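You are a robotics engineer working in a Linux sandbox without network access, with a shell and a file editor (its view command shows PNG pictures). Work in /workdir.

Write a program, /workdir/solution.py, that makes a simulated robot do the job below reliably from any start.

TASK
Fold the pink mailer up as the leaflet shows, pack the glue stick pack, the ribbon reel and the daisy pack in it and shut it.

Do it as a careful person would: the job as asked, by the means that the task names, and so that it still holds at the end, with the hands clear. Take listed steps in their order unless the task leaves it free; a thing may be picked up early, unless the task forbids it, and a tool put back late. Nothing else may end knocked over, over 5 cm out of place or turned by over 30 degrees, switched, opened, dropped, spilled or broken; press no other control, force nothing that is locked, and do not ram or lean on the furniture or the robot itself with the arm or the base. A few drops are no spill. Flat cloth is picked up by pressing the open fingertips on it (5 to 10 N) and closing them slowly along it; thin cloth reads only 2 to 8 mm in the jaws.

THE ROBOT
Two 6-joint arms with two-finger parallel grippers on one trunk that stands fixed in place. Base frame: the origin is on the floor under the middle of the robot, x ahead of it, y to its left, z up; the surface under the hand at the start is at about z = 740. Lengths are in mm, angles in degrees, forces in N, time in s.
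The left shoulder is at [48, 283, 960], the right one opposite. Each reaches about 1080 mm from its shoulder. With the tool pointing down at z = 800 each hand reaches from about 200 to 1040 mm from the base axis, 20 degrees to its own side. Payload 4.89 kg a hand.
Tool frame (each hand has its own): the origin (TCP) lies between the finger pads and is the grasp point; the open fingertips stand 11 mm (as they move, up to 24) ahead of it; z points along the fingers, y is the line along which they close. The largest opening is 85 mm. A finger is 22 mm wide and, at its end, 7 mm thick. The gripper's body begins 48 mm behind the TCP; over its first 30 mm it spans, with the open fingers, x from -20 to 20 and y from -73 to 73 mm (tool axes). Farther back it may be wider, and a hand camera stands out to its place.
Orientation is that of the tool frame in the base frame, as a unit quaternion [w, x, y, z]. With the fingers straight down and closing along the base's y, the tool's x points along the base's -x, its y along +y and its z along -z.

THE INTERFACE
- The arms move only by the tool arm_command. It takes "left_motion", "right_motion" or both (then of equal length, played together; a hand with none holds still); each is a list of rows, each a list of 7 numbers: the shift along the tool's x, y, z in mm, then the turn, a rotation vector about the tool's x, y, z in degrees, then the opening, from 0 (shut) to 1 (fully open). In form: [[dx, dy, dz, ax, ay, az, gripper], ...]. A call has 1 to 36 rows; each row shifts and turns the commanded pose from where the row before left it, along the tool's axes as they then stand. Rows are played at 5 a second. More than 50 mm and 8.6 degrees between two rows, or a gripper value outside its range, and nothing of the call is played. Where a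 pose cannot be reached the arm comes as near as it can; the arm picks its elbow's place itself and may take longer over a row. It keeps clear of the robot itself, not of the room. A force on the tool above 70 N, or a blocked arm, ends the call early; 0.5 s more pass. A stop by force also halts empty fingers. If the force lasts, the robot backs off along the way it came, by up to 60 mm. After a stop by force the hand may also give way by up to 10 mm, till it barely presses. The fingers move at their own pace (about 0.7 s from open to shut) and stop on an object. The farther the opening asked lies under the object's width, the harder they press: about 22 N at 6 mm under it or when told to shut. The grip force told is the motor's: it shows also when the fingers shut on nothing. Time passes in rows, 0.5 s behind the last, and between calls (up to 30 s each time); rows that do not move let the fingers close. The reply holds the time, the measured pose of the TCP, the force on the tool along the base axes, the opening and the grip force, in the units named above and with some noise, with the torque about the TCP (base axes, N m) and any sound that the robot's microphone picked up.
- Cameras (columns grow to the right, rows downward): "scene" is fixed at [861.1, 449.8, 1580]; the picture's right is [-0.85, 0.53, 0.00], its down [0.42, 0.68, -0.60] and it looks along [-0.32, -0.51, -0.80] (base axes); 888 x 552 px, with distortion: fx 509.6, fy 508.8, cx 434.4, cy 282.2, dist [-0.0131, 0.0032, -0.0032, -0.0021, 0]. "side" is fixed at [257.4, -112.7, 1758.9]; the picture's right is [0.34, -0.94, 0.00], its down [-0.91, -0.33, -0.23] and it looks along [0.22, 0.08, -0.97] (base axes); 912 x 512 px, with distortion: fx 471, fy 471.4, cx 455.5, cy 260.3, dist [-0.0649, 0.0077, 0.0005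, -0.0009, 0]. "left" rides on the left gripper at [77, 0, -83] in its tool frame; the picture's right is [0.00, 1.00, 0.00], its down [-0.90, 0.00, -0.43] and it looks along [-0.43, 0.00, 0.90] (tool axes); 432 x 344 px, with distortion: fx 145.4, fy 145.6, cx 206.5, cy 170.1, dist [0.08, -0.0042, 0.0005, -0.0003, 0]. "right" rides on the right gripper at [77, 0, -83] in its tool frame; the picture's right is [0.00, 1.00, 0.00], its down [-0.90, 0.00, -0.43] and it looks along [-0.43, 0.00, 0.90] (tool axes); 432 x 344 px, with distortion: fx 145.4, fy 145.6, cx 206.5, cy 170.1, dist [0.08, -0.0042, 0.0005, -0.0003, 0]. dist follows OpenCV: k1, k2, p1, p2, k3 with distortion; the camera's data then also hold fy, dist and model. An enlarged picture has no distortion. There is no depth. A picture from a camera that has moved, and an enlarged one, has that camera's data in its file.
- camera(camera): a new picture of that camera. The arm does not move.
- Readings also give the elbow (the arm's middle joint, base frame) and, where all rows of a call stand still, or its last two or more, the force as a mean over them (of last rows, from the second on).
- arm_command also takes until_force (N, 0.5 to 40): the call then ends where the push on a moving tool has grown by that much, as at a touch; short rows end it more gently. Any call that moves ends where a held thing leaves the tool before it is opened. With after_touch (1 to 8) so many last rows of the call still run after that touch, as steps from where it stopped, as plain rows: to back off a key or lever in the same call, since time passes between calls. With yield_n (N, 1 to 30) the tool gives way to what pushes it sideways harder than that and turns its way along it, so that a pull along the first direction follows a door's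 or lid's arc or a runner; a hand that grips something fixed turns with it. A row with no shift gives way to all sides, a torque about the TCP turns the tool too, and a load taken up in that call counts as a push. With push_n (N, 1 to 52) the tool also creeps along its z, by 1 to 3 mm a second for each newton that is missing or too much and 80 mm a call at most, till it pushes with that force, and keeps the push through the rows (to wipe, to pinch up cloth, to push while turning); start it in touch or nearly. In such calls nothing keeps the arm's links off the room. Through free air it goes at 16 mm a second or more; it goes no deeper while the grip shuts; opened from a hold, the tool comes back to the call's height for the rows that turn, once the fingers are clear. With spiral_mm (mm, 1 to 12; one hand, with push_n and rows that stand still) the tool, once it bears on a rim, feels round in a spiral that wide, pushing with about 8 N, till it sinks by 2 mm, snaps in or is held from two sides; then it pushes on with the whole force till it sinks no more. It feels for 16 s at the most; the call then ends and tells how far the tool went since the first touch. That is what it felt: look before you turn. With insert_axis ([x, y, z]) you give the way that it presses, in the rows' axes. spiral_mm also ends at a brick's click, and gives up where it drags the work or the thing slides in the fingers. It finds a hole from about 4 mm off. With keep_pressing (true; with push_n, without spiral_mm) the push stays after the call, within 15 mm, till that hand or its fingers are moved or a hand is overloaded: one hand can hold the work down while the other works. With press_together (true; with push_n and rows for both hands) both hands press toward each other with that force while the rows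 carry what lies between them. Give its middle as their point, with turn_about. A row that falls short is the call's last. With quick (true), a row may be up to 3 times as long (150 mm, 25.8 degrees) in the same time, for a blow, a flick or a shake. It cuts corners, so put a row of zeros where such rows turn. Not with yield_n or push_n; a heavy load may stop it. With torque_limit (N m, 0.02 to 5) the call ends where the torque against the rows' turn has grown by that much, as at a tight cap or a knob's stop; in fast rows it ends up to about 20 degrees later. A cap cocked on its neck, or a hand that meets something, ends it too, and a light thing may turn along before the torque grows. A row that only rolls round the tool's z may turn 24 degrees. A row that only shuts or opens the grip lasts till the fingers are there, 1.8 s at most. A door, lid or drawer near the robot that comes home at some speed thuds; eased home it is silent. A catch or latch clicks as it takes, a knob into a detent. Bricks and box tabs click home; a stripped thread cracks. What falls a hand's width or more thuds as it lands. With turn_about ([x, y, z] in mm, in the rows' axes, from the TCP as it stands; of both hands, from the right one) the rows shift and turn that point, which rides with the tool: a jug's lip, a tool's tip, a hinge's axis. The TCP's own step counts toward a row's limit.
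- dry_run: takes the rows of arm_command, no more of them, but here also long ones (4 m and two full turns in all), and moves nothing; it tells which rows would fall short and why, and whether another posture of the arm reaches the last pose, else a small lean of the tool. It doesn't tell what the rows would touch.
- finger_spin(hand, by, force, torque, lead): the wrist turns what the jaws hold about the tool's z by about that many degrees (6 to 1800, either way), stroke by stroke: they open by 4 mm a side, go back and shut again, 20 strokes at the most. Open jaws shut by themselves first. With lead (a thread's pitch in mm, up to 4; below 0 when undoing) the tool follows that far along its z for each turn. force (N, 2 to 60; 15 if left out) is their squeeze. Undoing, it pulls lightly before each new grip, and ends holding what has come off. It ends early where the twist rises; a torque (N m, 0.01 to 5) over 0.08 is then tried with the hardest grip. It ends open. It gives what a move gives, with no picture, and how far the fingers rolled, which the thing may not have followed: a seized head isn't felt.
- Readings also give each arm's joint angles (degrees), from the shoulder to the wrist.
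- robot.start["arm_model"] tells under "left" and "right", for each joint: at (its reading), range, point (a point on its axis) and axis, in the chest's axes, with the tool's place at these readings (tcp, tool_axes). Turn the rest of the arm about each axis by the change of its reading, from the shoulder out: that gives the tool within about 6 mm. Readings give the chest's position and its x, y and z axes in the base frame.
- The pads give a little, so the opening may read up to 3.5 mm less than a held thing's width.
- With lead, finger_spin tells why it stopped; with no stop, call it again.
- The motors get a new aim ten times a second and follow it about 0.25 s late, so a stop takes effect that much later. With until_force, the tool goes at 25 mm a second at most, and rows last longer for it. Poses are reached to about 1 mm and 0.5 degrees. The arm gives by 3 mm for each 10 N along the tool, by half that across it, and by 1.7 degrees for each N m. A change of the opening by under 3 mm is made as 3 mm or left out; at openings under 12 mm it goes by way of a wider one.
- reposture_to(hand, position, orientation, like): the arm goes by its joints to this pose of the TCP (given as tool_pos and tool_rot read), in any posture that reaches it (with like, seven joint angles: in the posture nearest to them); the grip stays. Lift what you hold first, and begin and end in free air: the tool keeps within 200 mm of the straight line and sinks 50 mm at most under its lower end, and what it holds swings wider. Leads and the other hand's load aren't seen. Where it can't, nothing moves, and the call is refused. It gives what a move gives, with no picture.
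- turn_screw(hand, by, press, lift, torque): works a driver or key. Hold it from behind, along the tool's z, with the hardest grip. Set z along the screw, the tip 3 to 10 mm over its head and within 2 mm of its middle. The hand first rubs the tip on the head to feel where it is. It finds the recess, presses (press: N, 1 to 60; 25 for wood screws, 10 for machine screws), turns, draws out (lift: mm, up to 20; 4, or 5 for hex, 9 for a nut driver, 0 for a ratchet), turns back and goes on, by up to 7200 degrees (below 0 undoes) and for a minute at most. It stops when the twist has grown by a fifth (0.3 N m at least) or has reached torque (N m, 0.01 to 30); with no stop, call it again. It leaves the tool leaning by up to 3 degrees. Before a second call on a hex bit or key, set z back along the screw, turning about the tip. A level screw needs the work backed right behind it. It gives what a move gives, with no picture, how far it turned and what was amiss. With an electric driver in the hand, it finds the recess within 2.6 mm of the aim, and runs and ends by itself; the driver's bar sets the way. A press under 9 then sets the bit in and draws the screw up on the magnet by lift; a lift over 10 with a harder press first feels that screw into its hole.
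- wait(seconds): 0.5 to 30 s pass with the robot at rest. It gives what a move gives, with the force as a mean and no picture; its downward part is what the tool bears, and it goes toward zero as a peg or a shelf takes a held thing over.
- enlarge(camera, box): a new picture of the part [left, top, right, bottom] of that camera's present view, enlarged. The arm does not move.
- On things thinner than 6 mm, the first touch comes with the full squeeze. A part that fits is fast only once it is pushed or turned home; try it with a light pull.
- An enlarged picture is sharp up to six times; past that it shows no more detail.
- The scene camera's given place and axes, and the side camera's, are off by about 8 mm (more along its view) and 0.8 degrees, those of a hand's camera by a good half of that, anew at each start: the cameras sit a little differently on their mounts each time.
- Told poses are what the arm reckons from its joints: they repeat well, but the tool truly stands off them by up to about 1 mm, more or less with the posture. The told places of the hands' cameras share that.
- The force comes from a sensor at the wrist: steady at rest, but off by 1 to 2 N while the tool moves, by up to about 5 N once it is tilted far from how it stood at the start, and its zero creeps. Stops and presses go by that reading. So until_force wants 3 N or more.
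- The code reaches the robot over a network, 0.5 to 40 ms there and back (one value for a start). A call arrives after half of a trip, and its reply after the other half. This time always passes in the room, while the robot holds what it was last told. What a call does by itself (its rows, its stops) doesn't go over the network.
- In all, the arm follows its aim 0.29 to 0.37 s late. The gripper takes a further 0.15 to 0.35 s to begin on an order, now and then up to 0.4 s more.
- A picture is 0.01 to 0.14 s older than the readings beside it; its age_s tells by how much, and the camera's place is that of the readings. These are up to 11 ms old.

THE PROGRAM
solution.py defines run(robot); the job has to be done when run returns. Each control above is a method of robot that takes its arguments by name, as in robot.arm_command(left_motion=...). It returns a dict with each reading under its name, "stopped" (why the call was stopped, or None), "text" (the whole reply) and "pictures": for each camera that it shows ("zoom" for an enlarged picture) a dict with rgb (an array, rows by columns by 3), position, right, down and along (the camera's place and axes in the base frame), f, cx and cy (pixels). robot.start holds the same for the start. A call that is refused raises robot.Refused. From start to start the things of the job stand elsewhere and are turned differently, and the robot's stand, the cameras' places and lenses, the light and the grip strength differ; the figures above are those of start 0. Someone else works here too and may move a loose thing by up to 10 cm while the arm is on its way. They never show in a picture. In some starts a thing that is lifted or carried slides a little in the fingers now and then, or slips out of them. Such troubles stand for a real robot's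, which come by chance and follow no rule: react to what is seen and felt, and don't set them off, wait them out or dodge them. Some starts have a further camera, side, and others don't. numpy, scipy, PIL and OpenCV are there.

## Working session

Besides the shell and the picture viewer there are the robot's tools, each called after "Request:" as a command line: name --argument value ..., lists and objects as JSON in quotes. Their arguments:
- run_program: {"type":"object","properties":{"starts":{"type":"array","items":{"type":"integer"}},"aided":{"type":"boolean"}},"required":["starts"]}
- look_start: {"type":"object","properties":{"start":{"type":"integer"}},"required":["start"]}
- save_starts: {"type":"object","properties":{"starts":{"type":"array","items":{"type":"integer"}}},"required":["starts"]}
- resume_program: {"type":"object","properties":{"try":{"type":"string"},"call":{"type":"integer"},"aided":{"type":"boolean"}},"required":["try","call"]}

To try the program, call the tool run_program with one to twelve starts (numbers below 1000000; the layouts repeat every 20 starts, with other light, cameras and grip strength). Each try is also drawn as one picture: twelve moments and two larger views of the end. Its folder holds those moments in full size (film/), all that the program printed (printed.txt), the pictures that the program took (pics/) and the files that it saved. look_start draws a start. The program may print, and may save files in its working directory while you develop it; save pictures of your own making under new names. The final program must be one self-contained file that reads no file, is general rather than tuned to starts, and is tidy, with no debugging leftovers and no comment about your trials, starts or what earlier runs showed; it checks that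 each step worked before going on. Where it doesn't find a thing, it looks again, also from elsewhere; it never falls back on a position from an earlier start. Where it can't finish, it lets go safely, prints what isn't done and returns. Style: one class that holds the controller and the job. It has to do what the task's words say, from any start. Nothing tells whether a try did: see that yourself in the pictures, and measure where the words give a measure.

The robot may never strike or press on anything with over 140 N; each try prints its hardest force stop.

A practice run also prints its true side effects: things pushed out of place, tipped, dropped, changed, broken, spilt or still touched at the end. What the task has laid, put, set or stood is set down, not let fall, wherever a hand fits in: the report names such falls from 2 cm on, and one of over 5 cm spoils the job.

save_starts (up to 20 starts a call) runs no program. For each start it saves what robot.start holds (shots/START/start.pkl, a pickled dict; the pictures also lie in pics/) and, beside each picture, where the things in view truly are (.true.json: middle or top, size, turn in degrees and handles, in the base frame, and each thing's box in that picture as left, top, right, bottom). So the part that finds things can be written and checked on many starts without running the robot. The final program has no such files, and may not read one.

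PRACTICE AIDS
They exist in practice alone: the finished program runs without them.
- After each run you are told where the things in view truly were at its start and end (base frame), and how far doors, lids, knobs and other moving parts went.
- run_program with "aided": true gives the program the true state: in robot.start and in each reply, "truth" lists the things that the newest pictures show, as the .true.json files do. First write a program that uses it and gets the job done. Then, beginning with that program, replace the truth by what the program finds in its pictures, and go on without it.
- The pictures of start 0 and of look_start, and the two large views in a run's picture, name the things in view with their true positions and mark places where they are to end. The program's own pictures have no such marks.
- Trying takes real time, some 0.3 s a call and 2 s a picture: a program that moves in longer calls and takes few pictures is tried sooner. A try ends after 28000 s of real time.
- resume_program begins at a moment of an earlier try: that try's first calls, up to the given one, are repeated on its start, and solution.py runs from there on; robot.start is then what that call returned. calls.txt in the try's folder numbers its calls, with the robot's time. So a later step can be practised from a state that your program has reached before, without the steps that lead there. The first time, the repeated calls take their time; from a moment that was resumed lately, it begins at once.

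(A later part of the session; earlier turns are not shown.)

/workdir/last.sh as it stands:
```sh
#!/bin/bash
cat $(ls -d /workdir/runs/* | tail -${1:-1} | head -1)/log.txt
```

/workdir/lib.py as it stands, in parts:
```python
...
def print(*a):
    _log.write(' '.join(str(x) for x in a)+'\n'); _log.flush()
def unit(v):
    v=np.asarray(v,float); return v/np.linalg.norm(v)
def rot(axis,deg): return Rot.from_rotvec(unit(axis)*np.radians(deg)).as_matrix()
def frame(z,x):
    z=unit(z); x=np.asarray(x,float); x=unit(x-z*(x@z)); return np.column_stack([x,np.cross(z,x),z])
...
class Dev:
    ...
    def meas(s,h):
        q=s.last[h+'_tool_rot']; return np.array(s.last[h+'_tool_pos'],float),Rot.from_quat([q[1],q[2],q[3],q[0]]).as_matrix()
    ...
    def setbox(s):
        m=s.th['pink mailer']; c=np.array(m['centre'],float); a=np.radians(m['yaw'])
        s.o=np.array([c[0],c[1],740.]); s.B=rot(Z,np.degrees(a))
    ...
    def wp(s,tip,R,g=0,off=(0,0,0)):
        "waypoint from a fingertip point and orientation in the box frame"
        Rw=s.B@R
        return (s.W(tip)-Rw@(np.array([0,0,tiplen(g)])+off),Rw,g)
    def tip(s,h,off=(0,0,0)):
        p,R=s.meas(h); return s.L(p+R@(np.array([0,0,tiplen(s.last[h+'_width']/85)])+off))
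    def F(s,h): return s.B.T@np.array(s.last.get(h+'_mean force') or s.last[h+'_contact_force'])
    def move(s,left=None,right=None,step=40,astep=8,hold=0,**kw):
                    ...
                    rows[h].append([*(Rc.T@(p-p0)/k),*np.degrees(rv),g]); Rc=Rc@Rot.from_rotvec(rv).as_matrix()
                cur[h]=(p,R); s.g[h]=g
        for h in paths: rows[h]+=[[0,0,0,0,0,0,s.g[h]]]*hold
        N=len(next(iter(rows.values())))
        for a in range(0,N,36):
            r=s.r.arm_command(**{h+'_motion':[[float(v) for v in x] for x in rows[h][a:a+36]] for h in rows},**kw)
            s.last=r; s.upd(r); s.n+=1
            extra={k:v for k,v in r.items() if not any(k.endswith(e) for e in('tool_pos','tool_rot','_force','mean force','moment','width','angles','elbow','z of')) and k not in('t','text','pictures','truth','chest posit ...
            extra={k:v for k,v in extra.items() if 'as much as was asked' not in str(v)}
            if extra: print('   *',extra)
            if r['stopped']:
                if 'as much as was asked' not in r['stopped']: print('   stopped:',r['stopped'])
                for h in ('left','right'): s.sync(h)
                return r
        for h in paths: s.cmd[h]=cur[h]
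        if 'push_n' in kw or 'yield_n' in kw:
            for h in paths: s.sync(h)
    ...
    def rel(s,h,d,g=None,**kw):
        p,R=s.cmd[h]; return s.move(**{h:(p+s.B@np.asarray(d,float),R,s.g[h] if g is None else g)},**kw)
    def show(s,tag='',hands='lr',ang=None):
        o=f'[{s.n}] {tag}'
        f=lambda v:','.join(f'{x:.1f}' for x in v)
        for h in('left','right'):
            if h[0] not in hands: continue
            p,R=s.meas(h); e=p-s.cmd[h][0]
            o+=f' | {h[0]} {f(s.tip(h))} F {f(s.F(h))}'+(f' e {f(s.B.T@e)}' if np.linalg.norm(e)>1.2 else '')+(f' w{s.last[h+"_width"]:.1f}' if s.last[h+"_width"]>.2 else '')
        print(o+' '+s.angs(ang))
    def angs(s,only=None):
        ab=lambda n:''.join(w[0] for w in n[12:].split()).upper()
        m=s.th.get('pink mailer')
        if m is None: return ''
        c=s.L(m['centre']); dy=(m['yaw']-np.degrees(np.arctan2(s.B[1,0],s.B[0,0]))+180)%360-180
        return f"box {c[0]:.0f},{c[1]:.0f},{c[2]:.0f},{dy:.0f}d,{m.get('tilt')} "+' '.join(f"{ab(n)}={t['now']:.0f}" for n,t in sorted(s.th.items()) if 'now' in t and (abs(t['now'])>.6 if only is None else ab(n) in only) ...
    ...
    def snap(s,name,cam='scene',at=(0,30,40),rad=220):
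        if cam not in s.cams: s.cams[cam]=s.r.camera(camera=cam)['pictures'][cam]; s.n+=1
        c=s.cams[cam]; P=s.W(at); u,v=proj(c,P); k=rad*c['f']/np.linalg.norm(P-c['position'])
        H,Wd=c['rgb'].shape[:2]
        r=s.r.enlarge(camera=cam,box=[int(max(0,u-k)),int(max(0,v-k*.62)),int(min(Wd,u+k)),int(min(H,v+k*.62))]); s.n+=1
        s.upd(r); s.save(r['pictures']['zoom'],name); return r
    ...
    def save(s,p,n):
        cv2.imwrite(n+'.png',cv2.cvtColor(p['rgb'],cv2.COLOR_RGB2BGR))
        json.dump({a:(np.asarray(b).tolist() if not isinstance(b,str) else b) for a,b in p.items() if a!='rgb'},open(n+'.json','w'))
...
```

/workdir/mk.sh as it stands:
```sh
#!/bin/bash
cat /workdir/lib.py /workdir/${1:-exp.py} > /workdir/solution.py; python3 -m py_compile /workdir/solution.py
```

```bash
cd /workdir; python3 - <<'E'
s=open('lib.py').read()
s=s.replace("if 'as much as was asked' not in str(v)}","if 'as much as was asked' not in str(v) and 'still pressing' not in k}")
s=s.replace("    def show(s,","    def ax(s,h,v): return [float(x) for x in s.cmd[h][1].T@s.B@unit(v)]\n    def show(s,")
open('lib.py','w').write(s)
E
cat > exp.py <<'E'
def run(robot):
    d=Dev(robot); d.setbox()
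    RR=frame(rot(Y,30)@-Z,X)   # right hand leans to +X
    RL=frame(-Z,-Y)
    d.move(right=d.wp([20,0,100],RR,1),left=d.wp([-25,-137,100],RL))
    d.move(right=d.wp([20,0,12],RR,1),left=d.wp([-25,-137,.7],RL),hold=2); d.show()
    d.rel('right',[0,0,0],hold=5,push_n=20,keep_pressing=True,insert_axis=d.ax('right',-Z)); d.show('press')
    d.rel('left',[0,10,0],step=.5,until_force=3); d.show('edge')
    d.rel('left',[0,0,0],hold=5,push_n=8,insert_axis=d.ax('left',Y)); d.show('push')
    a0=0;r=63
    for a in (2,4,7,10,15,20,25,30):
        c=lambda a:np.array([0,-r*np.cos(np.radians(a)),r*np.sin(np.radians(a))])
        d.rel('left',c(a)-c(a0),step=1,hold=2,push_n=8,insert_axis=d.ax('left',-c(a))); d.show(a,'l'); a0=a
    d.snap('a')
    d.rel('left',[0,-25,10],hold=2); d.show()
    print(time.time()-d.t0)
E
./mk.sh
```

```text
(no output)
```

Request:
run_program --starts '[14]' --aided true

```text
start 14: the program ran to its end; ended at 31 s after 15 calls; force stops 0; side effects: kit box is still touched; picture: runs/006_start14/film.png
truly, at the start (base frame, mm): pink mailer middle [551.0, -69.0, 741.0], turned -92.0 degrees; glue stick pack middle [592.0, 287.0, 748.0], turned 16.0 degrees; pink mailer inside top [555.0, -69.0, 743.0], turned -92.0 degrees; ribbon reel middle [499.0, -401.0, 749.0], turned 79.0 degrees; daisy pack middle [617.0, -387.0, 749.0], turned 105.0 degrees; pink mailer left back ear middle [643.0, 48.0, 741.0], turned to 0.0 degrees (shut 90.0, open 0.0); pink mailer left outer wall middle [557.0, 61.0, 741.0], turned to -0.0 degrees (shut 90.0, open 0.0); pink mailer left wall top middle [558.0, 96.0, 741.0], turned to 0.0 degrees (shut 90.0, open 0.0); pink mailer left lid wing middle [731.0, 34.0, 741.0], turned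 to 0.0 degrees (shut 90.0, open 0.0); pink mailer left inner wall middle [560.0, 130.0, 741.0], turned to 0.0 degrees (shut 90.0, open 0.0); pink mailer back wall middle [640.0, -72.0, 741.0], turned to -0.0 degrees (shut 90.0, open 0.0); pink mailer right inner wall middle [543.0, -268.0, 741.0], turned to 0.0 degrees (shut 90.0, open 0.0); pink mailer lid middle [726.0, -76.0, 741.0], turned to -0.0 degrees (shut 90.0, open 0.0); pink mailer right wall top middle [545.0, -234.0, 741.0], turned to 0.0 degrees (shut 90.0, open 0.0); pink mailer left front ear middle [470.0, 55.0, 741.0], turned to -0.0 degrees (shut 90.0, open 0.0); pink mailer right outer wall middle [546.0, -199.0, 741.0], turned to -0.0 degrees (shut 90.0, open 0.0)
truly, at the end (base frame, mm): pink mailer middle [556.0, -70.0, 741.0], turned -93.0 degrees; glue stick pack middle [592.0, 287.0, 748.0], turned 16.0 degrees; pink mailer inside top [560.0, -70.0, 743.0], turned -93.0 degrees; ribbon reel middle [499.0, -401.0, 749.0], turned 79.0 degrees; daisy pack middle [617.0, -387.0, 749.0], turned 105.0 degrees; pink mailer front wall middle [469.0, -65.0, 742.0], turned to 0.0 degrees (shut 90.0, open 0.0); pink mailer back wall middle [644.0, -74.0, 741.0], turned to 0.0 degrees (shut 90.0, open 0.0); pink mailer right outer wall middle [549.0, -199.0, 742.0], turned to 0.2 degrees (shut 90.0, open 0.0); pink mailer left front ear middle [477.0, 55.0, 742.0], turned to 0.0 degrees (shut 90.0, open 0.0); pink mailer right front ear middle [463.0, -185.0, 742.0], turned to 0.0 degrees (shut 90.0, open 0.0); pink mailer right back ear middle [636.0, -194.0, 742.0], turned to 0.0 degrees (shut 90.0, open 0.0); pink mailer right wall top middle [547.0, -234.0, 742.0], turned to -0.0 degrees (shut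 90.0, open 0.0); pink mailer left outer wall middle [564.0, 60.0, 742.0], turned to 0.1 degrees (shut 90.0, open 0.0); pink mailer left back ear middle [650.0, 45.0, 742.0], turned to 0.0 degrees (shut 90.0, open 0.0); pink mailer left wall top middle [566.0, 95.0, 742.0], turned to 0.0 degrees (shut 90.0, open 0.0); pink mailer right inner wall middle [546.0, -268.0, 742.0], turned to -0.0 degrees (shut 90.0, open 0.0)
truly, parts that move: pink mailer left back ear turns from 90 (shut) to 0 (open) degrees: 0 at the start, 0 to 0 on the way, 0 at the end; pink mailer left outer wall turns from 90 (shut) to 0 (open) degrees: -0 at the start, -0 to 0.1 on the way, 0.1 at the end; pink mailer left wall top turns from 90 (shut) to 0 (open) degrees: 0 at the start, 0 to 0 on the way, 0 at the end; pink mailer left lid wing turns from 90 (shut) to 0 (open) degrees: 0 at the start, 0 to 0 on the way, 0 at the end; pink mailer left inner wall turns from 90 (shut) to 0 (open) degrees: 0 at the start, 0 to 0 on the way, 0 at the end; pink mailer back wall turns from 90 (shut) to 0 (open) degrees: -0 at the start, -0 to -0 on the way, 0 at the end; pink mailer right inner wall turns from 90 (shut) to 0 (open) degrees: 0 at the start, 0 to 0 on the way, -0 at the end; pink mailer lid turns from 90 (shut) to 0 (open) degrees: -0 at the start, -0 to -0 on the way, -0 at the end
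```

```bash
cd /workdir; ./last.sh
```

```text
[2]  | l -24.8,-137.0,0.8 F 0.2,0.5,-0.2 | r 20.4,-0.2,11.7 F 1.3,-0.1,0.4 w85.2 box 0,0,1,0d,0 
[3] press | l -24.9,-137.3,1.0 F -0.1,0.1,0.1 | r 20.5,0.0,7.9 F 1.8,-3.4,15.3 w85.5 box 0,0,1,0d,0 
[4] edge | l -25.0,-129.8,1.2 F -0.2,-0.1,0.1 | r 20.5,0.2,7.9 F 1.5,-3.4,18.7 w85.5 box -0,1,1,0d,0 
[5] push | l -25.2,-127.4,0.7 F -0.7,-5.4,0.4 | r 20.8,1.4,7.7 F 1.8,-2.2,19.8 e 0.3,1.2,-0.2 w85.5 box -0,3,1,-1d,0 
[6] 2 | l -25.1,-126.2,2.5 F -1.6,-7.2,-0.4 box -0,3,1,-1d,0 FW=2
[7] 4 | l -25.2,-125.9,3.7 F -0.6,-6.9,-0.9 box -0,4,1,-1d,0 FW=3
[8] 7 | l -25.3,-124.7,6.9 F -2.4,-7.8,-1.6 box 1,5,1,-1d,0 FW=6
[9] 10 | l -24.8,-123.4,10.5 F -1.1,-7.8,-1.5 box 1,5,1,-1d,0 FW=7
[10] 15 | l -24.3,-108.5,13.5 F -0.3,-0.2,-0.1 box 1,5,1,-1d,0 
[11] 20 | l -24.6,-92.3,13.8 F -0.2,-0.5,-0.3 box 1,5,1,-1d,0 
[12] 25 | l -24.8,-76.5,12.0 F -0.2,-0.4,-0.2 box 1,5,1,-1d,0 
[13] 30 | l -24.4,-60.6,9.6 F -0.5,-0.4,0.3 box 1,5,1,-1d,0 
[15]  | l -25.0,-86.1,19.3 F -0.7,-0.4,-0.1 | r 21.0,2.3,7.4 F 1.6,-0.3,19.1 e 0.4,2.0,-0.6 w86.0 box 1,5,1,-1d,0 
63.71636629104614
```

```bash
cd /workdir; cat > exp.py <<'E'
def run(robot):
    d=Dev(robot); d.setbox()
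    RR=frame(rot(Y,35)@-Z,X)   # right hand leans to +X
    RL=rot(X,5)@frame(-Z,-X)
    off=np.array([0,42.5,0])*np.sign((RL@Y)@-Y)
    d.move(right=d.wp([40,0,100],RR,1),left=d.wp([-40,-125,100],RL,1,off))
    d.move(right=d.wp([40,0,12],RR,1),left=d.wp([-40,-125,1],RL,1,off),hold=2); d.show()
    d.rel('right',[0,0,0],hold=5,push_n=35,keep_pressing=True,insert_axis=d.ax('right',-Z)); d.show('press')
    d.rel('left',[0,10,0],step=.5,until_force=3); d.show('edge')
    d.rel('left',[0,0,0],hold=5,push_n=8,insert_axis=d.ax('left',Y)); d.show('push')
    a0=0;r=63
    for a in (2,4,7,10,13,16,20,25,30,35):
        c=lambda a:np.array([0,-r*np.cos(np.radians(a)),r*np.sin(np.radians(a))])
        d.rel('left',c(a)-c(a0),step=1,hold=2,push_n=8,insert_axis=d.ax('left',-c(a))); d.show(a,'l'); a0=a
        if np.linalg.norm(d.F('left'))<2: break
    d.snap('a')
    d.rel('left',[0,-15,10],hold=2); d.show()
    print(time.time()-d.t0)
E
./mk.sh
```

```text
(no output)
```

Request:
run_program --starts '[14]' --aided true

```text
start 14: the program ran to its end; ended at 17 s after 8 calls; force stops 0; side effects: kit box is still touched; picture: runs/007_start14/film.png
truly, at the start (base frame, mm): pink mailer middle [551.0, -69.0, 741.0], turned -92.0 degrees; glue stick pack middle [592.0, 287.0, 748.0], turned 16.0 degrees; pink mailer inside top [555.0, -69.0, 743.0], turned -92.0 degrees; ribbon reel middle [499.0, -401.0, 749.0], turned 79.0 degrees; daisy pack middle [617.0, -387.0, 749.0], turned 105.0 degrees; pink mailer left back ear middle [643.0, 48.0, 741.0], turned to 0.0 degrees (shut 90.0, open 0.0); pink mailer left outer wall middle [557.0, 61.0, 741.0], turned to -0.0 degrees (shut 90.0, open 0.0); pink mailer left wall top middle [558.0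, 96.0, 741.0], turned to 0.0 degrees (shut 90.0, open 0.0); pink mailer left lid wing middle [731.0, 34.0, 741.0], turned to 0.0 degrees (shut 90.0, open 0.0); pink mailer left inner wall middle [560.0, 130.0, 741.0], turned to 0.0 degrees (shut 90.0, open 0.0); pink mailer back wall middle [640.0, -72.0, 741.0], turned to -0.0 degrees (shut 90.0, open 0.0); pink mailer right inner wall middle [543.0, -268.0, 741.0], turned to 0.0 degrees (shut 90.0, open 0.0); pink mailer lid middle [726.0, -76.0, 741.0], turned to -0.0 degrees (shut 90.0, open 0.0); pink mailer right wall top middle [545.0, -234.0, 741.0], turned to 0.0 degrees (shut 90.0, open 0.0); pink mailer left front ear middle [470.0, 55.0, 741.0], turned to -0.0 degrees (shut 90.0, open 0.0); pink mailer right outer wall middle [546.0, -199.0, 741.0], turned to -0.0 degrees (shut 90.0, open 0.0)
truly, at the end (base frame, mm): pink mailer middle [552.0, -69.0, 741.0], turned -92.0 degrees; glue stick pack middle [592.0, 287.0, 748.0], turned 16.0 degrees; pink mailer inside top [556.0, -69.0, 743.0], turned -92.0 degrees; ribbon reel middle [499.0, -401.0, 749.0], turned 79.0 degrees; daisy pack middle [617.0, -387.0, 749.0], turned 105.0 degrees; pink mailer front wall middle [464.0, -65.0, 741.0], turned to 0.0 degrees (shut 90.0, open 0.0); pink mailer right outer wall middle [546.0, -199.0, 741.0], turned to 0.0 degrees (shut 90.0, open 0.0); pink mailer left front ear middle [470.0, 55.0, 742.0], turned to 0.0 degrees (shut 90.0, open 0.0); pink mailer back wall middle [640.0, -72.0, 741.0], turned to 0.0 degrees (shut 90.0, open 0.0); pink mailer right front ear middle [460.0, -185.0, 742.0], turned to 0.0 degrees (shut 90.0, open 0.0); pink mailer right back ear middle [633.0, -192.0, 741.0], turned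 to 0.0 degrees (shut 90.0, open 0.0); pink mailer right wall top middle [545.0, -234.0, 742.0], turned to -0.0 degrees (shut 90.0, open 0.0); pink mailer left outer wall middle [557.0, 61.0, 741.0], turned to 0.0 degrees (shut 90.0, open 0.0); pink mailer left wall top middle [558.0, 96.0, 742.0], turned to -0.0 degrees (shut 90.0, open 0.0); pink mailer right inner wall middle [544.0, -268.0, 742.0], turned to -0.0 degrees (shut 90.0, open 0.0); pink mailer left inner wall middle [560.0, 130.0, 742.0], turned to -0.0 degrees (shut 90.0, open 0.0)
truly, parts that move: pink mailer left back ear turns from 90 (shut) to 0 (open) degrees: 0 at the start, 0 to 0 on the way, 0 at the end; pink mailer left outer wall turns from 90 (shut) to 0 (open) degrees: -0 at the start, -0 to -0 on the way, 0 at the end; pink mailer left wall top turns from 90 (shut) to 0 (open) degrees: 0 at the start, 0 to 0 on the way, -0 at the end; pink mailer left lid wing turns from 90 (shut) to 0 (open) degrees: 0 at the start, 0 to 0 on the way, 0 at the end; pink mailer left inner wall turns from 90 (shut) to 0 (open) degrees: 0 at the start, 0 to 0 on the way, -0 at the end; pink mailer back wall turns from 90 (shut) to 0 (open) degrees: -0 at the start, -0 to -0 on the way, 0 at the end; pink mailer right inner wall turns from 90 (shut) to 0 (open) degrees: 0 at the start, 0 to 0 on the way, -0 at the end; pink mailer lid turns from 90 (shut) to 0 (open) degrees: -0 at the start, -0 to -0 on the way, 0 at the end
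```

```bash
cd /workdir; ./last.sh
```

```text
[2]  | l -39.8,-82.3,4.7 F 0.2,0.5,-0.3 w85.2 | r 40.6,-0.5,12.3 F 1.5,-0.2,0.3 w85.2 box 0,0,1,0d,0 
[3] press | l -39.8,-83.2,5.2 F 0.0,0.1,0.1 w85.2 | r 40.4,-0.1,8.3 F 1.2,-5.7,25.6 w85.5 box 0,0,1,0d,0 
[4] edge | l -40.1,-73.8,6.4 F -0.3,-1.6,1.4 e -0.1,-1.1,1.6 w85.2 | r 40.4,0.0,8.3 F 0.7,-7.4,35.4 w85.5 box -0,1,1,0d,0 
[5] push | l -39.6,-67.9,6.3 F -0.3,-1.4,1.7 w85.2 | r 40.4,0.0,8.3 F 0.5,-7.2,35.6 w85.5 box -0,1,1,0d,0 
[6] 2 | l -40.2,-56.9,8.1 F -0.1,-0.3,-0.1 w85.2 box -0,1,1,0d,0 
[8]  | l -40.0,-72.4,17.8 F -0.3,0.2,0.2 w85.2 | r 40.5,0.1,8.3 F 0.5,-7.1,35.5 w85.5 box -0,1,1,0d,0 
29.42668890953064
```

```bash
cd /workdir; cat > exp.py <<'E'
def run(robot):
    d=Dev(robot); d.setbox()
    R0=frame(-Z,-Y)
    d.move(left=d.wp([-260,-90,100],R0,1),right=d.wp([200,130,200],R0,1),hold=2)
    r=robot.enlarge(camera='left',box=[80,170,180,270]); d.save(r['pictures']['zoom'],'fo')
    for g in (0,1):
      for ax,t in [(X,0),(X,10),(X,20),(X,35),(X,50),(-Y,10),(-Y,20),(-Y,35),(-Y,50)]:
        if g==1 and ax[0]==1 and t>0: continue
        R=rot(ax,t)@R0
        if ax[0]==1: R=rot(-Y,t)@frame(-Z,-X)@np.eye(3) if 0 else rot(Z,-90)@rot(X,t)@R0
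        off=np.array([0,0,0.])
        if g==1: off=np.array([0,42.5,0])*np.sign((R@Y)@-Z)
        d.move(left=d.wp([-260,-90,25],R,g,off))
        d.move(left=d.wp([-260,-90,11 if t else 3],R,g,off),hold=2)
        f0=d.F('left')
        d.rel('left',[0,0,0],hold=10,push_n=4,insert_axis=d.ax('left',-Z))
        print(g,'about tool','y' if ax[0]==1 else 'x',t,np.round(d.tip('left',off),2),np.round(d.F('left')-f0,1),d.last['left_width'], np.round(d.meas('left')[1][2],3))
        d.rel('left',[0,0,20])
    d.move(left=d.wp([-260,-90,100],R0,0),hold=3)
    d.snap('fs',at=(-260,-90,120),rad=60)
    d.move(left=d.wp([-260,-90,100],R0,.3),hold=3)
    d.snap('fh',at=(-260,-90,120),rad=60)
    print(time.time()-d.t0)
E
./mk.sh
```

```text
(no output)
```

Request:
run_program --starts '[11]' --aided true

```text
start 11: the program ran to its end; ended at 82 s after 62 calls; force stops 0; side effects: none; picture: runs/008_start11/film.png
truly, at the start (base frame, mm): pink mailer middle [476.0, -42.0, 741.0], turned -75.0 degrees; glue stick pack middle [611.0, 252.0, 748.0], turned -122.0 degrees; pink mailer inside top [480.0, -41.0, 743.0], turned -75.0 degrees; ribbon reel middle [659.0, -211.0, 749.0], turned 132.0 degrees; daisy pack middle [559.0, -356.0, 749.0], turned 24.0 degrees; pink mailer left lid wing middle [616.0, 110.0, 741.0], turned to 0.0 degrees (shut 90.0, open 0.0); pink mailer tuck flap middle [724.0, 25.0, 741.0], turned to -0.0 degrees (shut 90.0, open 0.0); pink mailer left back ear middle [528.0, 96.0, 741.0], turned to 0.0 degrees (shut 90.0, open 0.0); pink mailer lid middle [644.0, 3.0, 741.0], turned to -0.0 degrees (shut 90.0, open 0.0); pink mailer back wall middle [561.0, -19.0, 741.0], turned to -0.0 degrees (shut 90.0, open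 0.0); pink mailer left wall top middle [433.0, 117.0, 741.0], turned to 0.0 degrees (shut 90.0, open 0.0); pink mailer left inner wall middle [424.0, 150.0, 741.0], turned to 0.0 degrees (shut 90.0, open 0.0); pink mailer left outer wall middle [442.0, 83.0, 741.0], turned to -0.0 degrees (shut 90.0, open 0.0); pink mailer right inner wall middle [528.0, -234.0, 741.0], turned to 0.0 degrees (shut 90.0, open 0.0); pink mailer right lid wing middle [674.0, -103.0, 741.0], turned to 0.0 degrees (shut 90.0, open 0.0); pink mailer right wall top middle [519.0, -201.0, 741.0], turned to 0.0 degrees (shut 90.0, open 0.0)
truly, at the end (base frame, mm): pink mailer middle [476.0, -42.0, 741.0], turned -75.0 degrees; glue stick pack middle [611.0, 252.0, 748.0], turned -122.0 degrees; pink mailer inside top [480.0, -41.0, 743.0], turned -75.0 degrees; ribbon reel middle [659.0, -211.0, 749.0], turned 132.0 degrees; daisy pack middle [559.0, -356.0, 749.0], turned 24.0 degrees; pink mailer left inner wall middle [424.0, 150.0, 741.0], turned to 0.0 degrees (shut 90.0, open 0.0); pink mailer left wall top middle [433.0, 117.0, 741.0], turned to 0.0 degrees (shut 90.0, open 0.0); pink mailer left front ear middle [361.0, 51.0, 741.0], turned to -0.0 degrees (shut 90.0, open 0.0); pink mailer left outer wall middle [442.0, 83.0, 741.0], turned to -0.0 degrees (shut 90.0, open 0.0); pink mailer right back ear middle [591.0, -135.0, 741.0], turned to 0.0 degrees (shut 90.0, open 0.0); pink mailer right lid wing middle [674.0, -103.0, 741.0], turned to 0.0 degrees (shut 90.0, open 0.0); pink mailer right inner wall middle [528.0, -234.0, 741.0], turned to 0.0 degrees (shut 90.0, open 0.0); pink mailer right wall top middle [519.0, -201.0, 741.0], turned to 0.0 degrees (shut 90.0,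 open 0.0); pink mailer left back ear middle [528.0, 96.0, 741.0], turned to 0.0 degrees (shut 90.0, open 0.0); pink mailer right outer wall middle [510.0, -168.0, 741.0], turned to -0.0 degrees (shut 90.0, open 0.0); pink mailer front wall middle [391.0, -65.0, 741.0], turned to 0.0 degrees (shut 90.0, open 0.0)
truly, parts that move: pink mailer left lid wing turns from 90 (shut) to 0 (open) degrees: 0 at the start, 0 to 0 on the way, 0 at the end; pink mailer tuck flap turns from 90 (shut) to 0 (open) degrees: -0 at the start, -0 to -0 on the way, -0 at the end; pink mailer left back ear turns from 90 (shut) to 0 (open) degrees: 0 at the start, 0 to 0 on the way, 0 at the end; pink mailer lid turns from 90 (shut) to 0 (open) degrees: -0 at the start, -0 to -0 on the way, -0 at the end; pink mailer back wall turns from 90 (shut) to 0 (open) degrees: -0 at the start, -0 to -0 on the way, -0 at the end; pink mailer left wall top turns from 90 (shut) to 0 (open) degrees: 0 at the start, 0 to 0 on the way, 0 at the end; pink mailer left inner wall turns from 90 (shut) to 0 (open) degrees: 0 at the start, 0 to 0 on the way, 0 at the end; pink mailer left outer wall turns from 90 (shut) to 0 (open) degrees: -0 at the start, -0 to -0 on the way, -0 at the end
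```

```bash
cd /workdir; ./last.sh; cat > mont.py <<'E'
import sys,cv2,glob,numpy as np
# usage: mont.py [run|-] cols scale names...
run=sys.argv[1]; run=sorted(glob.glob('/workdir/runs/*'))[-1] if run=='-' else sorted(glob.glob(f'/workdir/runs/{run}*'))[-1]
cols=int(sys.argv[2]); sc=float(sys.argv[3]); ims=[]
for n in sys.argv[4:]:
    for f in sorted(glob.glob(f'{run}/{n}.png')):
        im=cv2.imread(f); W=int(888*sc);H=int(550*sc)
        k=min(W/im.shape[1],H/im.shape[0]); im=cv2.resize(im,None,fx=k,fy=k,interpolation=cv2.INTER_AREA)
        c=np.zeros((H,W,3),'u1'); im=im[:H,:W]; c[:im.shape[0],:im.shape[1]]=im
        cv2.putText(c,f.split('/')[-1][:-4],(4,18),0,.6,(0,255,255),2); ims.append(c)
while len(ims)%cols: ims.append(np.zeros_like(ims[0]))
cv2.imwrite('/workdir/v/m.jpg',np.vstack([np.hstack(ims[i:i+cols]) for i in range(0,len(ims),cols)]),[1,88])
E
python3 mont.py - 3 .6 fo fs fh
```

```text
0 about tool y 0 [-259.62  -89.8    -9.71] [-0.  -0.2  0.4] 0.0 [ 0. -0. -1.]
0 about tool y 10 [-260.35  -90.79    0.37] [-0.1 -0.2  0.3] 0.0 [-0.18  0.   -0.98]
   * {'left hand out of reach, approached as far as the arm can': "row 9 (row 9: the arm would meet the robot's body; short by 0.0 mm and 0.0 degrees)"}
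0 about tool y 20 [-259.86  -89.58    7.22] [-0.1 -0.2  0.2] 0.0 [-0.34  0.   -0.94]
   * {'left hand out of reach, approached as far as the arm can': "row 1 (row 1: the arm would meet the robot's body; short by 3.0 mm and 6.0 degrees)"}
   * {'left hand out of reach, approached as far as the arm can': "row 1 (row 1: the arm would meet the robot's body; short by 13.0 mm and 0.0 degrees)"}
   * {'left hand out of reach, approached as far as the arm can': "row 1 (row 1: the arm would meet the robot's body; short by 0.0 mm and 0.0 degrees)"}
0 about tool y 35 [-260.5   -90.21   26.59] [ 0.1  0.2 -0.4] 0.0 [-0.36  0.   -0.93]
   * {'left hand out of reach, approached as far as the arm can': "row 1 (row 1: the arm would meet the robot's body; short by 6.0 mm and 5.0 degrees)"}
   * {'left hand out of reach, approached as far as the arm can': "row 1 (row 1: the arm would meet the robot's body; short by 13.0 mm and 0.0 degrees)"}
   * {'left hand out of reach, approached as far as the arm can': "row 1 (row 1: the arm would meet the robot's body; short by 0.0 mm and 0.0 degrees)"}
0 about tool y 50 [-260.27  -89.94   44.01] [ 0.  -0.2 -0.5] 0.0 [-0.39  0.   -0.92]
0 about tool x 10 [-260.33  -89.67   -0.26] [-0.1 -0.   0. ] 0.0 [-0.   -0.17 -0.98]
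   * {'left hand out of reach, approached as far as the arm can': "row 4 (row 4: the arm would meet the robot's body; short by 0.0 mm and 0.0 degrees)"}
0 about tool x 20 [-259.98  -90.      9.75] [-0.1 -0.1 -0.1] 0.0 [ 0.   -0.34 -0.94]
   * {'left hand out of reach, approached as far as the arm can': "row 1 (row 1: the arm would meet the robot's body; short by 4.0 mm and 6.0 degrees)"}
   * {'left hand out of reach, approached as far as the arm can': "row 1 (row 1: the arm would meet the robot's body; short by 14.0 mm and 0.0 degrees)"}
   * {'left hand out of reach, approached as far as the arm can': "row 1 (row 1: the arm would meet the robot's body; short by 0.0 mm and 0.0 degrees)"}
0 about tool x 35 [-259.9   -90.49   28.51] [0.7 0.2 0.4] 0.0 [-0.   -0.36 -0.93]
   * {'left hand out of reach, approached as far as the arm can': "row 1 (row 1: the arm would meet the robot's body; short by 6.0 mm and 5.0 degrees)"}
   * {'left hand out of reach, approached as far as the arm can': "row 1 (row 1: the arm would meet the robot's body; short by 14.0 mm and 0.0 degrees)"}
   * {'left hand out of reach, approached as far as the arm can': "row 1 (row 1: the arm would meet the robot's body; short by 0.0 mm and 0.0 degrees)"}
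0 about tool x 50 [-260.23  -90.73   47.33] [ 0.1 -0.3  0.1] 0.0 [-0.   -0.39 -0.92]
1 about tool y 0 [-259.74  -89.6    -0.82] [ 0.  -0.2  3. ] 85.2 [-0.  0. -1.]
1 about tool x 10 [-261.25  -89.92   -1.62] [-0.2 -0.1  0.1] 85.2 [ 0.01 -0.18 -0.98]
1 about tool x 20 [-259.35  -90.64    2.21] [ 0.4 -0.2  0.1] 85.2 [-0.   -0.34 -0.94]
   * {'left hand out of reach, approached as far as the arm can': "row 2 (row 2: the arm would meet the robot's body; short by 5.0 mm and 5.0 degrees)"}
   * {'left hand out of reach, approached as far as the arm can': "row 1 (row 1: the arm would meet the robot's body; short by 13.0 mm and 0.0 degrees)"}
   * {'left hand out of reach, approached as far as the arm can': "row 1 (row 1: the arm would meet the robot's body; short by 0.0 mm and 0.0 degrees)"}
1 about tool x 35 [-260.1   -89.86   23.07] [ 0.1 -0.  -0.2] 85.2 [-0.   -0.5  -0.87]
   * {'left hand out of reach, approached as far as the arm can': "row 1 (row 1: the arm would meet the robot's body; short by 4.0 mm and 5.0 degrees)"}
   * {'left hand out of reach, approached as far as the arm can': "row 1 (row 1: the arm would meet the robot's body; short by 12.0 mm and 0.0 degrees)"}
   * {'left hand out of reach, approached as far as the arm can': "row 2 (row 2: the arm would meet the robot's body; short by 0.0 mm and 0.0 degrees)"}
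1 about tool x 50 [-260.99  -89.66   39.37] [-0.1 -0.2 -0.2] 85.2 [ 0.   -0.52 -0.85]
127.5885796546936
```

View /workdir/v/m.jpg

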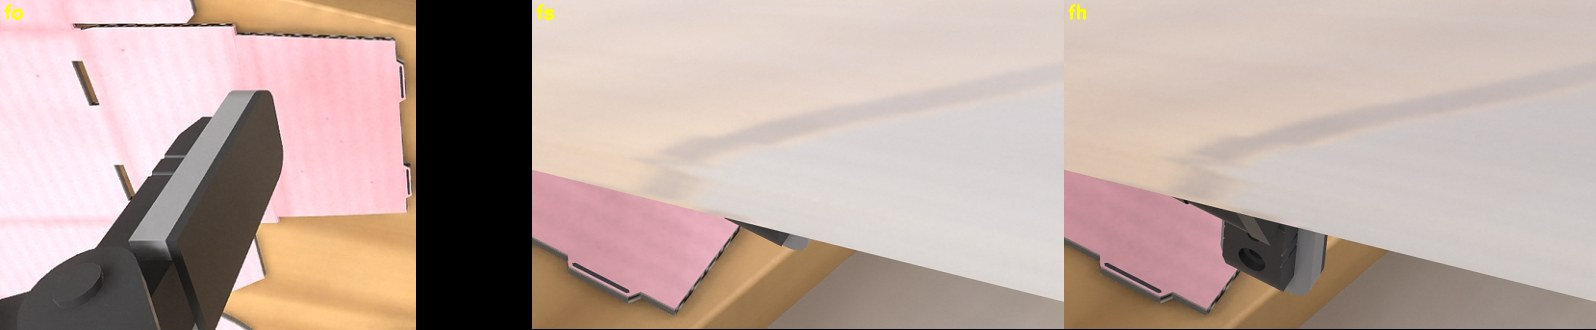

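```bash
cd /workdir; cat > exp.py <<'E'
def run(robot):
    d=Dev(robot); d.o=np.array([720,-420,740.])
    d.move(right=d.wp([0,0,100],frame(-Z,-X),0),hold=2)
    for g,xdir,ts in [(0,-X,(0,5,10,20,30,45)),(1,-X,(0,5,10,20,35)),(0,Y,(5,10,20,30,45)),(1,Y,(10,30))]:
      for t in ts:
        R=rot(X,t)@frame(-Z,xdir)
        off=np.array([0,0,0.])
        if g==1 and xdir[0]: off=np.array([0,42.5,0])*(np.sign((R@Y)@-Z) if t else 0)
        d.move(right=d.wp([0,0,3+12*np.sin(np.radians(t))],R,g,off),hold=2)
        f0=d.F('right')
        d.rel('right',[0,0,0],hold=12,push_n=5,insert_axis=d.ax('right',-Z))
        print(g,'about tool','x' if xdir[0] else 'y',t,np.round(d.tip('right',off),2),np.round(d.F('right')-f0,1),d.last['right_width'], np.round(d.meas('right')[1][2],3))
        d.rel('right',[0,0,20])
    print(time.time()-d.t0)
E
./mk.sh
```

```text
(no output)
```

Request:
run_program --starts '[12]'

```text
start 12: the program ran to its end; ended at 104 s after 55 calls; force stops 0; side effects: none; picture: runs/009_start12/film.png
truly, at the start (base frame, mm): pink mailer middle [567.0, 130.0, 741.0], turned -68.0 degrees; glue stick pack middle [518.0, 485.0, 748.0], turned 77.0 degrees; pink mailer inside top [571.0, 131.0, 743.0], turned -68.0 degrees; ribbon reel middle [567.0, -223.0, 749.0], turned 177.0 degrees; daisy pack middle [537.0, -337.0, 749.0], turned -92.0 degrees; pink mailer right inner wall middle [641.0, -55.0, 741.0], turned to 0.0 degrees (shut 90.0, open 0.0); pink mailer left back ear middle [603.0, 273.0, 741.0], turned to 0.0 degrees (shut 90.0, open 0.0); pink mailer left inner wall middle [493.0, 315.0, 741.0], turned to 0.0 degrees (shut 90.0, open 0.0); pink mailer left wall top middle [505.0, 283.0, 741.0],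 turned to 0.0 degrees (shut 90.0, open 0.0); pink mailer left lid wing middle [688.0, 297.0, 741.0], turned to 0.0 degrees (shut 90.0, open 0.0); pink mailer left outer wall middle [518.0, 250.0, 741.0], turned to -0.0 degrees (shut 90.0, open 0.0); pink mailer right wall top middle [628.0, -23.0, 741.0], turned to 0.0 degrees (shut 90.0, open 0.0); pink mailer right outer wall middle [615.0, 9.0, 741.0], turned to -0.0 degrees (shut 90.0, open 0.0); pink mailer right front ear middle [531.0, -14.0, 741.0], turned to -0.0 degrees (shut 90.0, open 0.0); pink mailer left front ear middle [442.0, 209.0, 741.0], turned to -0.0 degrees (shut 90.0, open 0.0); pink mailer back wall middle [649.0, 163.0, 741.0], turned to -0.0 degrees (shut 90.0, open 0.0)
truly, at the end (base frame, mm): pink mailer middle [567.0, 130.0, 741.0], turned -68.0 degrees; glue stick pack middle [518.0, 485.0, 748.0], turned 77.0 degrees; pink mailer inside top [571.0, 131.0, 743.0], turned -68.0 degrees; ribbon reel middle [567.0, -223.0, 749.0], turned 177.0 degrees; daisy pack middle [537.0, -337.0, 749.0], turned -92.0 degrees; pink mailer left back ear middle [603.0, 273.0, 741.0], turned to 0.0 degrees (shut 90.0, open 0.0); pink mailer left inner wall middle [493.0, 315.0, 741.0], turned to 0.0 degrees (shut 90.0, open 0.0); pink mailer left wall top middle [505.0, 283.0, 741.0], turned to 0.0 degrees (shut 90.0, open 0.0); pink mailer left lid wing middle [688.0, 297.0, 741.0], turned to 0.0 degrees (shut 90.0, open 0.0); pink mailer left outer wall middle [518.0, 250.0, 741.0], turned to -0.0 degrees (shut 90.0, open 0.0); pink mailer right inner wall middle [641.0, -55.0, 741.0], turned to 0.0 degrees (shut 90.0, open 0.0); pink mailer left front ear middle [442.0, 209.0, 741.0], turned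 to -0.0 degrees (shut 90.0, open 0.0); pink mailer back wall middle [649.0, 163.0, 741.0], turned to -0.0 degrees (shut 90.0, open 0.0); pink mailer lid middle [729.0, 195.0, 741.0], turned to -0.0 degrees (shut 90.0, open 0.0); pink mailer right wall top middle [628.0, -23.0, 741.0], turned to 0.0 degrees (shut 90.0, open 0.0); pink mailer tuck flap middle [806.0, 226.0, 741.0], turned to -0.0 degrees (shut 90.0, open 0.0)
truly, parts that move: pink mailer right inner wall turns from 90 (shut) to 0 (open) degrees: 0 at the start, 0 to 0 on the way, 0 at the end; pink mailer left back ear turns from 90 (shut) to 0 (open) degrees: 0 at the start, 0 to 0 on the way, 0 at the end; pink mailer left inner wall turns from 90 (shut) to 0 (open) degrees: 0 at the start, 0 to 0 on the way, 0 at the end; pink mailer left wall top turns from 90 (shut) to 0 (open) degrees: 0 at the start, 0 to 0 on the way, 0 at the end; pink mailer left lid wing turns from 90 (shut) to 0 (open) degrees: 0 at the start, 0 to 0 on the way, 0 at the end; pink mailer left outer wall turns from 90 (shut) to 0 (open) degrees: -0 at the start, -0 to -0 on the way, -0 at the end; pink mailer right wall top turns from 90 (shut) to 0 (open) degrees: 0 at the start, 0 to 0 on the way, 0 at the end; pink mailer right outer wall turns from 90 (shut) to 0 (open) degrees: -0 at the start, -0 to -0 on the way, -0 at the end
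```

```bash
cd /workdir; ./last.sh
```

```text
0 about tool x 0 [ 0.25 -0.15  0.29] [-1.2 -0.1  3.6] 0.0 [ 0.  0. -1.]
0 about tool x 5 [-0.65  0.01  0.28] [-0.8  0.1  3.7] 0.0 [-0.    0.09 -1.  ]
0 about tool x 10 [0.4  0.72 0.85] [-1.2  0.1  4. ] 0.0 [ 0.    0.17 -0.98]
0 about tool x 20 [0.19 0.03 1.64] [ 0.2 -0.   2.2] 0.0 [-0.    0.34 -0.94]
0 about tool x 30 [ 0.38 -0.39  2.41] [-0.1 -0.2  1.5] 0.0 [-0.    0.5  -0.87]
   * {'the right forearm leant on something, up to 28 N': '', 'stops so far': 1, 'stopped in row 4 (right hand)': 'the arm was blocked (forearm on something outside); the commanded pose is now the measured one'}
   stopped: stopped in row 4 (right hand): the arm was blocked (forearm on something outside); the commanded pose is now the measured one
   * {'the right forearm leant on something, up to 19 N': '', 'stops so far': 1}
0 about tool x 45 [-1.92  3.26  7.08] [ 2.7 -8.6 -1.8] 0.0 [ 0.    0.63 -0.78]
   * {'the right forearm leant on something, up to 19 N': '', 'stops so far': 1}
   * {'the right forearm leant on something, up to 12 N': '', 'stops so far': 1}
   * {'stops so far': 1}
1 about tool x 0 [ 1.1  -1.    0.29] [-0.9  0.9  3.8] 85.7 [ 0.  0. -1.]
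   * {'stops so far': 1}
   * {'stops so far': 1}
   * {'stops so far': 1}
1 about tool x 5 [-0.87 -0.45  0.66] [-0.9 -0.5  3.1] 85.7 [ 0.    0.08 -1.  ]
   * {'stops so far': 1}
   * {'stops so far': 1}
   * {'stops so far': 1}
1 about tool x 10 [0.92 0.29 0.82] [-0.8 -0.5  3.1] 85.7 [ 0.    0.17 -0.99]
   * {'stops so far': 1}
   * {'stops so far': 1}
   * {'stops so far': 1}
1 about tool x 20 [ 0.04 -0.91  1.21] [-0.7 -1.3  3. ] 85.7 [-0.    0.34 -0.94]
   * {'stops so far': 1}
   * {'stops so far': 1}
   * {'stops so far': 1}
1 about tool x 35 [-0.2   0.27  2.66] [-0.2 -0.8  0.8] 85.1 [ 0.    0.58 -0.82]
   * {'stops so far': 1}
   * {'stops so far': 1}
   * {'stops so far': 1}
0 about tool y 5 [-0.26  0.97  0.98] [-0.5  0.8  3.6] 0.0 [ 0.09  0.   -1.  ]
   * {'stops so far': 1}
   * {'stops so far': 1}
   * {'stops so far': 1}
0 about tool y 10 [-0.63  0.26  2.19] [-0.6  0.3  3.4] 0.0 [ 0.18 -0.   -0.98]
   * {'stops so far': 1}
   * {'stops so far': 1}
   * {'stops so far': 1}
0 about tool y 20 [ 0.69 -0.67  3.88] [-0.9 -0.1  3. ] 0.0 [ 0.34  0.   -0.94]
   * {'stops so far': 1}
   * {'stops so far': 1}
   * {'stops so far': 1}
0 about tool y 30 [ 0.22 -0.05  5.89] [-0.6  0.6  2.9] 0.0 [ 0.51  0.   -0.86]
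   * {'stops so far': 1}
   * {'the right forearm leant on something, up to 37 N': '', 'stops so far': 2, 'stopped in row 4 (right hand)': 'the arm was blocked (forearm on something outside); the commanded pose is now the measured one'}
   stopped: stopped in row 4 (right hand): the arm was blocked (forearm on something outside); the commanded pose is now the measured one
   * {'stops so far': 2}
0 about tool y 45 [-1.69 15.    7.32] [ 4.2 -6.8 -0.3] 0.0 [ 0.63 -0.01 -0.77]
   * {'stops so far': 2}
   * {'stops so far': 2}
   * {'stops so far': 2}
1 about tool y 10 [-0.4   0.21  2.01] [-1.   1.2  3. ] 85.1 [ 0.17 -0.   -0.98]
   * {'stops so far': 2}
   * {'stops so far': 2}
   * {'stops so far': 2}
1 about tool y 30 [ 0.89 -0.32  5.81] [-0.4 -0.2  2.8] 85.1 [ 0.5   0.   -0.87]
   * {'stops so far': 2}
157.36790323257446
```

```bash
cd /workdir; sed -i "s/and 'still pressing' not in k}/and 'still pressing' not in k and k!='stops so far'}/" lib.py
cat > exp.py <<'E'
def lift(d,h,edge,inward,r,push,angs,follow,tilt=6):
    inward=np.array(inward,float); k=np.cross(Z,inward)   # turning about k lifts the edge
    R=rot(k,tilt)@frame(-Z,-inward); off=np.array([-11.,0,0])
    e=np.array([*edge,0.])
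    d.move(**{h:d.wp(e-inward*6+Z*50,R,0,off)})
    d.move(**{h:d.wp(e-inward*6+Z*2,R,0,off)},hold=2)
    d.rel(h,[0,0,0],hold=6,push_n=3,insert_axis=d.ax(h,-Z)); print('table',d.tip(h,off),d.F(h))
    d.rel(h,inward*4,hold=6,step=1,push_n=push,insert_axis=d.ax(h,inward)); print('edge',d.tip(h,off),d.F(h),d.angs())
    a0=0
    c=lambda a:-inward*r*np.cos(np.radians(a))+Z*r*np.sin(np.radians(a))
    for a in angs:
        p0=d.tip(h,off); R0=d.B.T@d.cmd[h][1]
        ws=[d.wp(p0+c(b)-c(a0),rot(k,(b-a0)*follow)@R0,0,off) for b in np.linspace(a0,a,6)[1:]]
        d.move(**{h:ws},hold=2,push_n=push,insert_axis=d.ax(h,-c(a0 if follow else (a+a0)/2))); a0=a
        F=d.F(h); print(a,d.tip(h,off),F,'rad %.1f tan %.1f'%(F@c(a)/r,-F@c(a+90)/r),d.angs())
        if np.linalg.norm(F)<1.5: break
    d.rel(h,-inward*25+Z*10,hold=2); d.show('released')
def run(robot):
    d=Dev(robot); d.setbox()
    RR=frame(rot(Y,35)@-Z,X)   # right hand leans to +X
    d.move(right=d.wp([50,0,100],RR,1),left=d.wp([-240,0,100],frame(-Z,-X)))
    d.move(right=d.wp([50,0,12],RR,1),hold=2)
    d.rel('right',[0,0,0],hold=5,push_n=35,keep_pressing=True,insert_axis=d.ax('right',-Z)); d.show('press')
    lift(d,'left',(-228.5,0),X,130,5,(5,10,17,25,35,45),0)
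    d.rel('left',[0,0,60])
    lift(d,'left',(-40,-119.4),Y,63,9,(7,15,25,35),1)
    d.snap('a')
    print(time.time()-d.t0)
E
./mk.sh
```

```text
(no output)
```

Request:
run_program --starts '[14]' --aided true

```text
start 14: the program ran to its end; ended at 48 s after 24 calls; force stops 0; side effects: kit box is still touched; picture: runs/010_start14/film.png
truly, at the start (base frame, mm): pink mailer middle [551.0, -69.0, 741.0], turned -92.0 degrees; glue stick pack middle [592.0, 287.0, 748.0], turned 16.0 degrees; pink mailer inside top [555.0, -69.0, 743.0], turned -92.0 degrees; ribbon reel middle [499.0, -401.0, 749.0], turned 79.0 degrees; daisy pack middle [617.0, -387.0, 749.0], turned 105.0 degrees; pink mailer left back ear middle [643.0, 48.0, 741.0], turned to 0.0 degrees (shut 90.0, open 0.0); pink mailer left outer wall middle [557.0, 61.0, 741.0], turned to -0.0 degrees (shut 90.0, open 0.0); pink mailer left wall top middle [558.0, 96.0, 741.0], turned to 0.0 degrees (shut 90.0, open 0.0); pink mailer left lid wing middle [731.0, 34.0, 741.0], turned to 0.0 degrees (shut 90.0, open 0.0); pink mailer left inner wall middle [560.0, 130.0, 741.0], turned to 0.0 degrees (shut 90.0, open 0.0); pink mailer back wall middle [640.0, -72.0, 741.0], turned to -0.0 degrees (shut 90.0, open 0.0); pink mailer right inner wall middle [543.0, -268.0, 741.0], turned to 0.0 degrees (shut 90.0, open 0.0); pink mailer lid middle [726.0, -76.0, 741.0], turned to -0.0 degrees (shut 90.0, open 0.0); pink mailer right wall top middle [545.0, -234.0, 741.0], turned to 0.0 degrees (shut 90.0, open 0.0); pink mailer left front ear middle [470.0, 55.0, 741.0], turned to -0.0 degrees (shut 90.0, open 0.0); pink mailer right outer wall middle [546.0, -199.0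, 741.0], turned to -0.0 degrees (shut 90.0, open 0.0)
truly, at the end (base frame, mm): pink mailer middle [553.0, -69.0, 741.0], turned -93.0 degrees; glue stick pack middle [592.0, 287.0, 748.0], turned 16.0 degrees; pink mailer inside top [557.0, -69.0, 743.0], turned -93.0 degrees; ribbon reel middle [499.0, -401.0, 749.0], turned 79.0 degrees; daisy pack middle [617.0, -387.0, 749.0], turned 105.0 degrees; pink mailer front wall middle [465.0, -65.0, 742.0], turned to 1.0 degrees (shut 90.0, open 0.0); pink mailer right outer wall middle [547.0, -199.0, 741.0], turned to 0.0 degrees (shut 90.0, open 0.0); pink mailer left front ear middle [471.0, 54.0, 742.0], turned to 0.0 degrees (shut 90.0, open 0.0); pink mailer back wall middle [641.0, -73.0, 741.0], turned to 0.0 degrees (shut 90.0, open 0.0); pink mailer right back ear middle [634.0, -193.0, 742.0], turned to 0.0 degrees (shut 90.0, open 0.0); pink mailer right front ear middle [461.0, -185.0, 742.0], turned to 0.0 degrees (shut 90.0, open 0.0); pink mailer right wall top middle [545.0, -234.0, 742.0], turned to -0.0 degrees (shut 90.0, open 0.0); pink mailer left outer wall middle [558.0, 61.0, 742.0], turned to 0.8 degrees (shut 90.0, open 0.0); pink mailer right inner wall middle [544.0, -268.0, 742.0], turned to -0.0 degrees (shut 90.0, open 0.0); pink mailer left wall top middle [560.0, 95.0, 742.0], turned to -0.0 degrees (shut 90.0, open 0.0); pink mailer right lid wing middle [722.0, -187.0, 742.0], turned to 0.0 degrees (shut 90.0, open 0.0)
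truly, parts that move: pink mailer left back ear turns from 90 (shut) to 0 (open) degrees: 0 at the start, 0 to 0 on the way, 0 at the end; pink mailer left outer wall turns from 90 (shut) to 0 (open) degrees: -0 at the start, -0 to 12.1 on the way, 0.8 at the end; pink mailer left wall top turns from 90 (shut) to 0 (open) degrees: 0 at the start, 0 to 13 on the way, -0 at the end; pink mailer left lid wing turns from 90 (shut) to 0 (open) degrees: 0 at the start, 0 to 0 on the way, 0 at the end; pink mailer left inner wall turns from 90 (shut) to 0 (open) degrees: 0 at the start, 0 to 12.3 on the way, 0.2 at the end; pink mailer back wall turns from 90 (shut) to 0 (open) degrees: -0 at the start, -0 to -0 on the way, 0 at the end; pink mailer right inner wall turns from 90 (shut) to 0 (open) degrees: 0 at the start, 0 to 0 on the way, -0 at the end; pink mailer lid turns from 90 (shut) to 0 (open) degrees: -0 at the start, -0 to -0 on the way, -0 at the end
```

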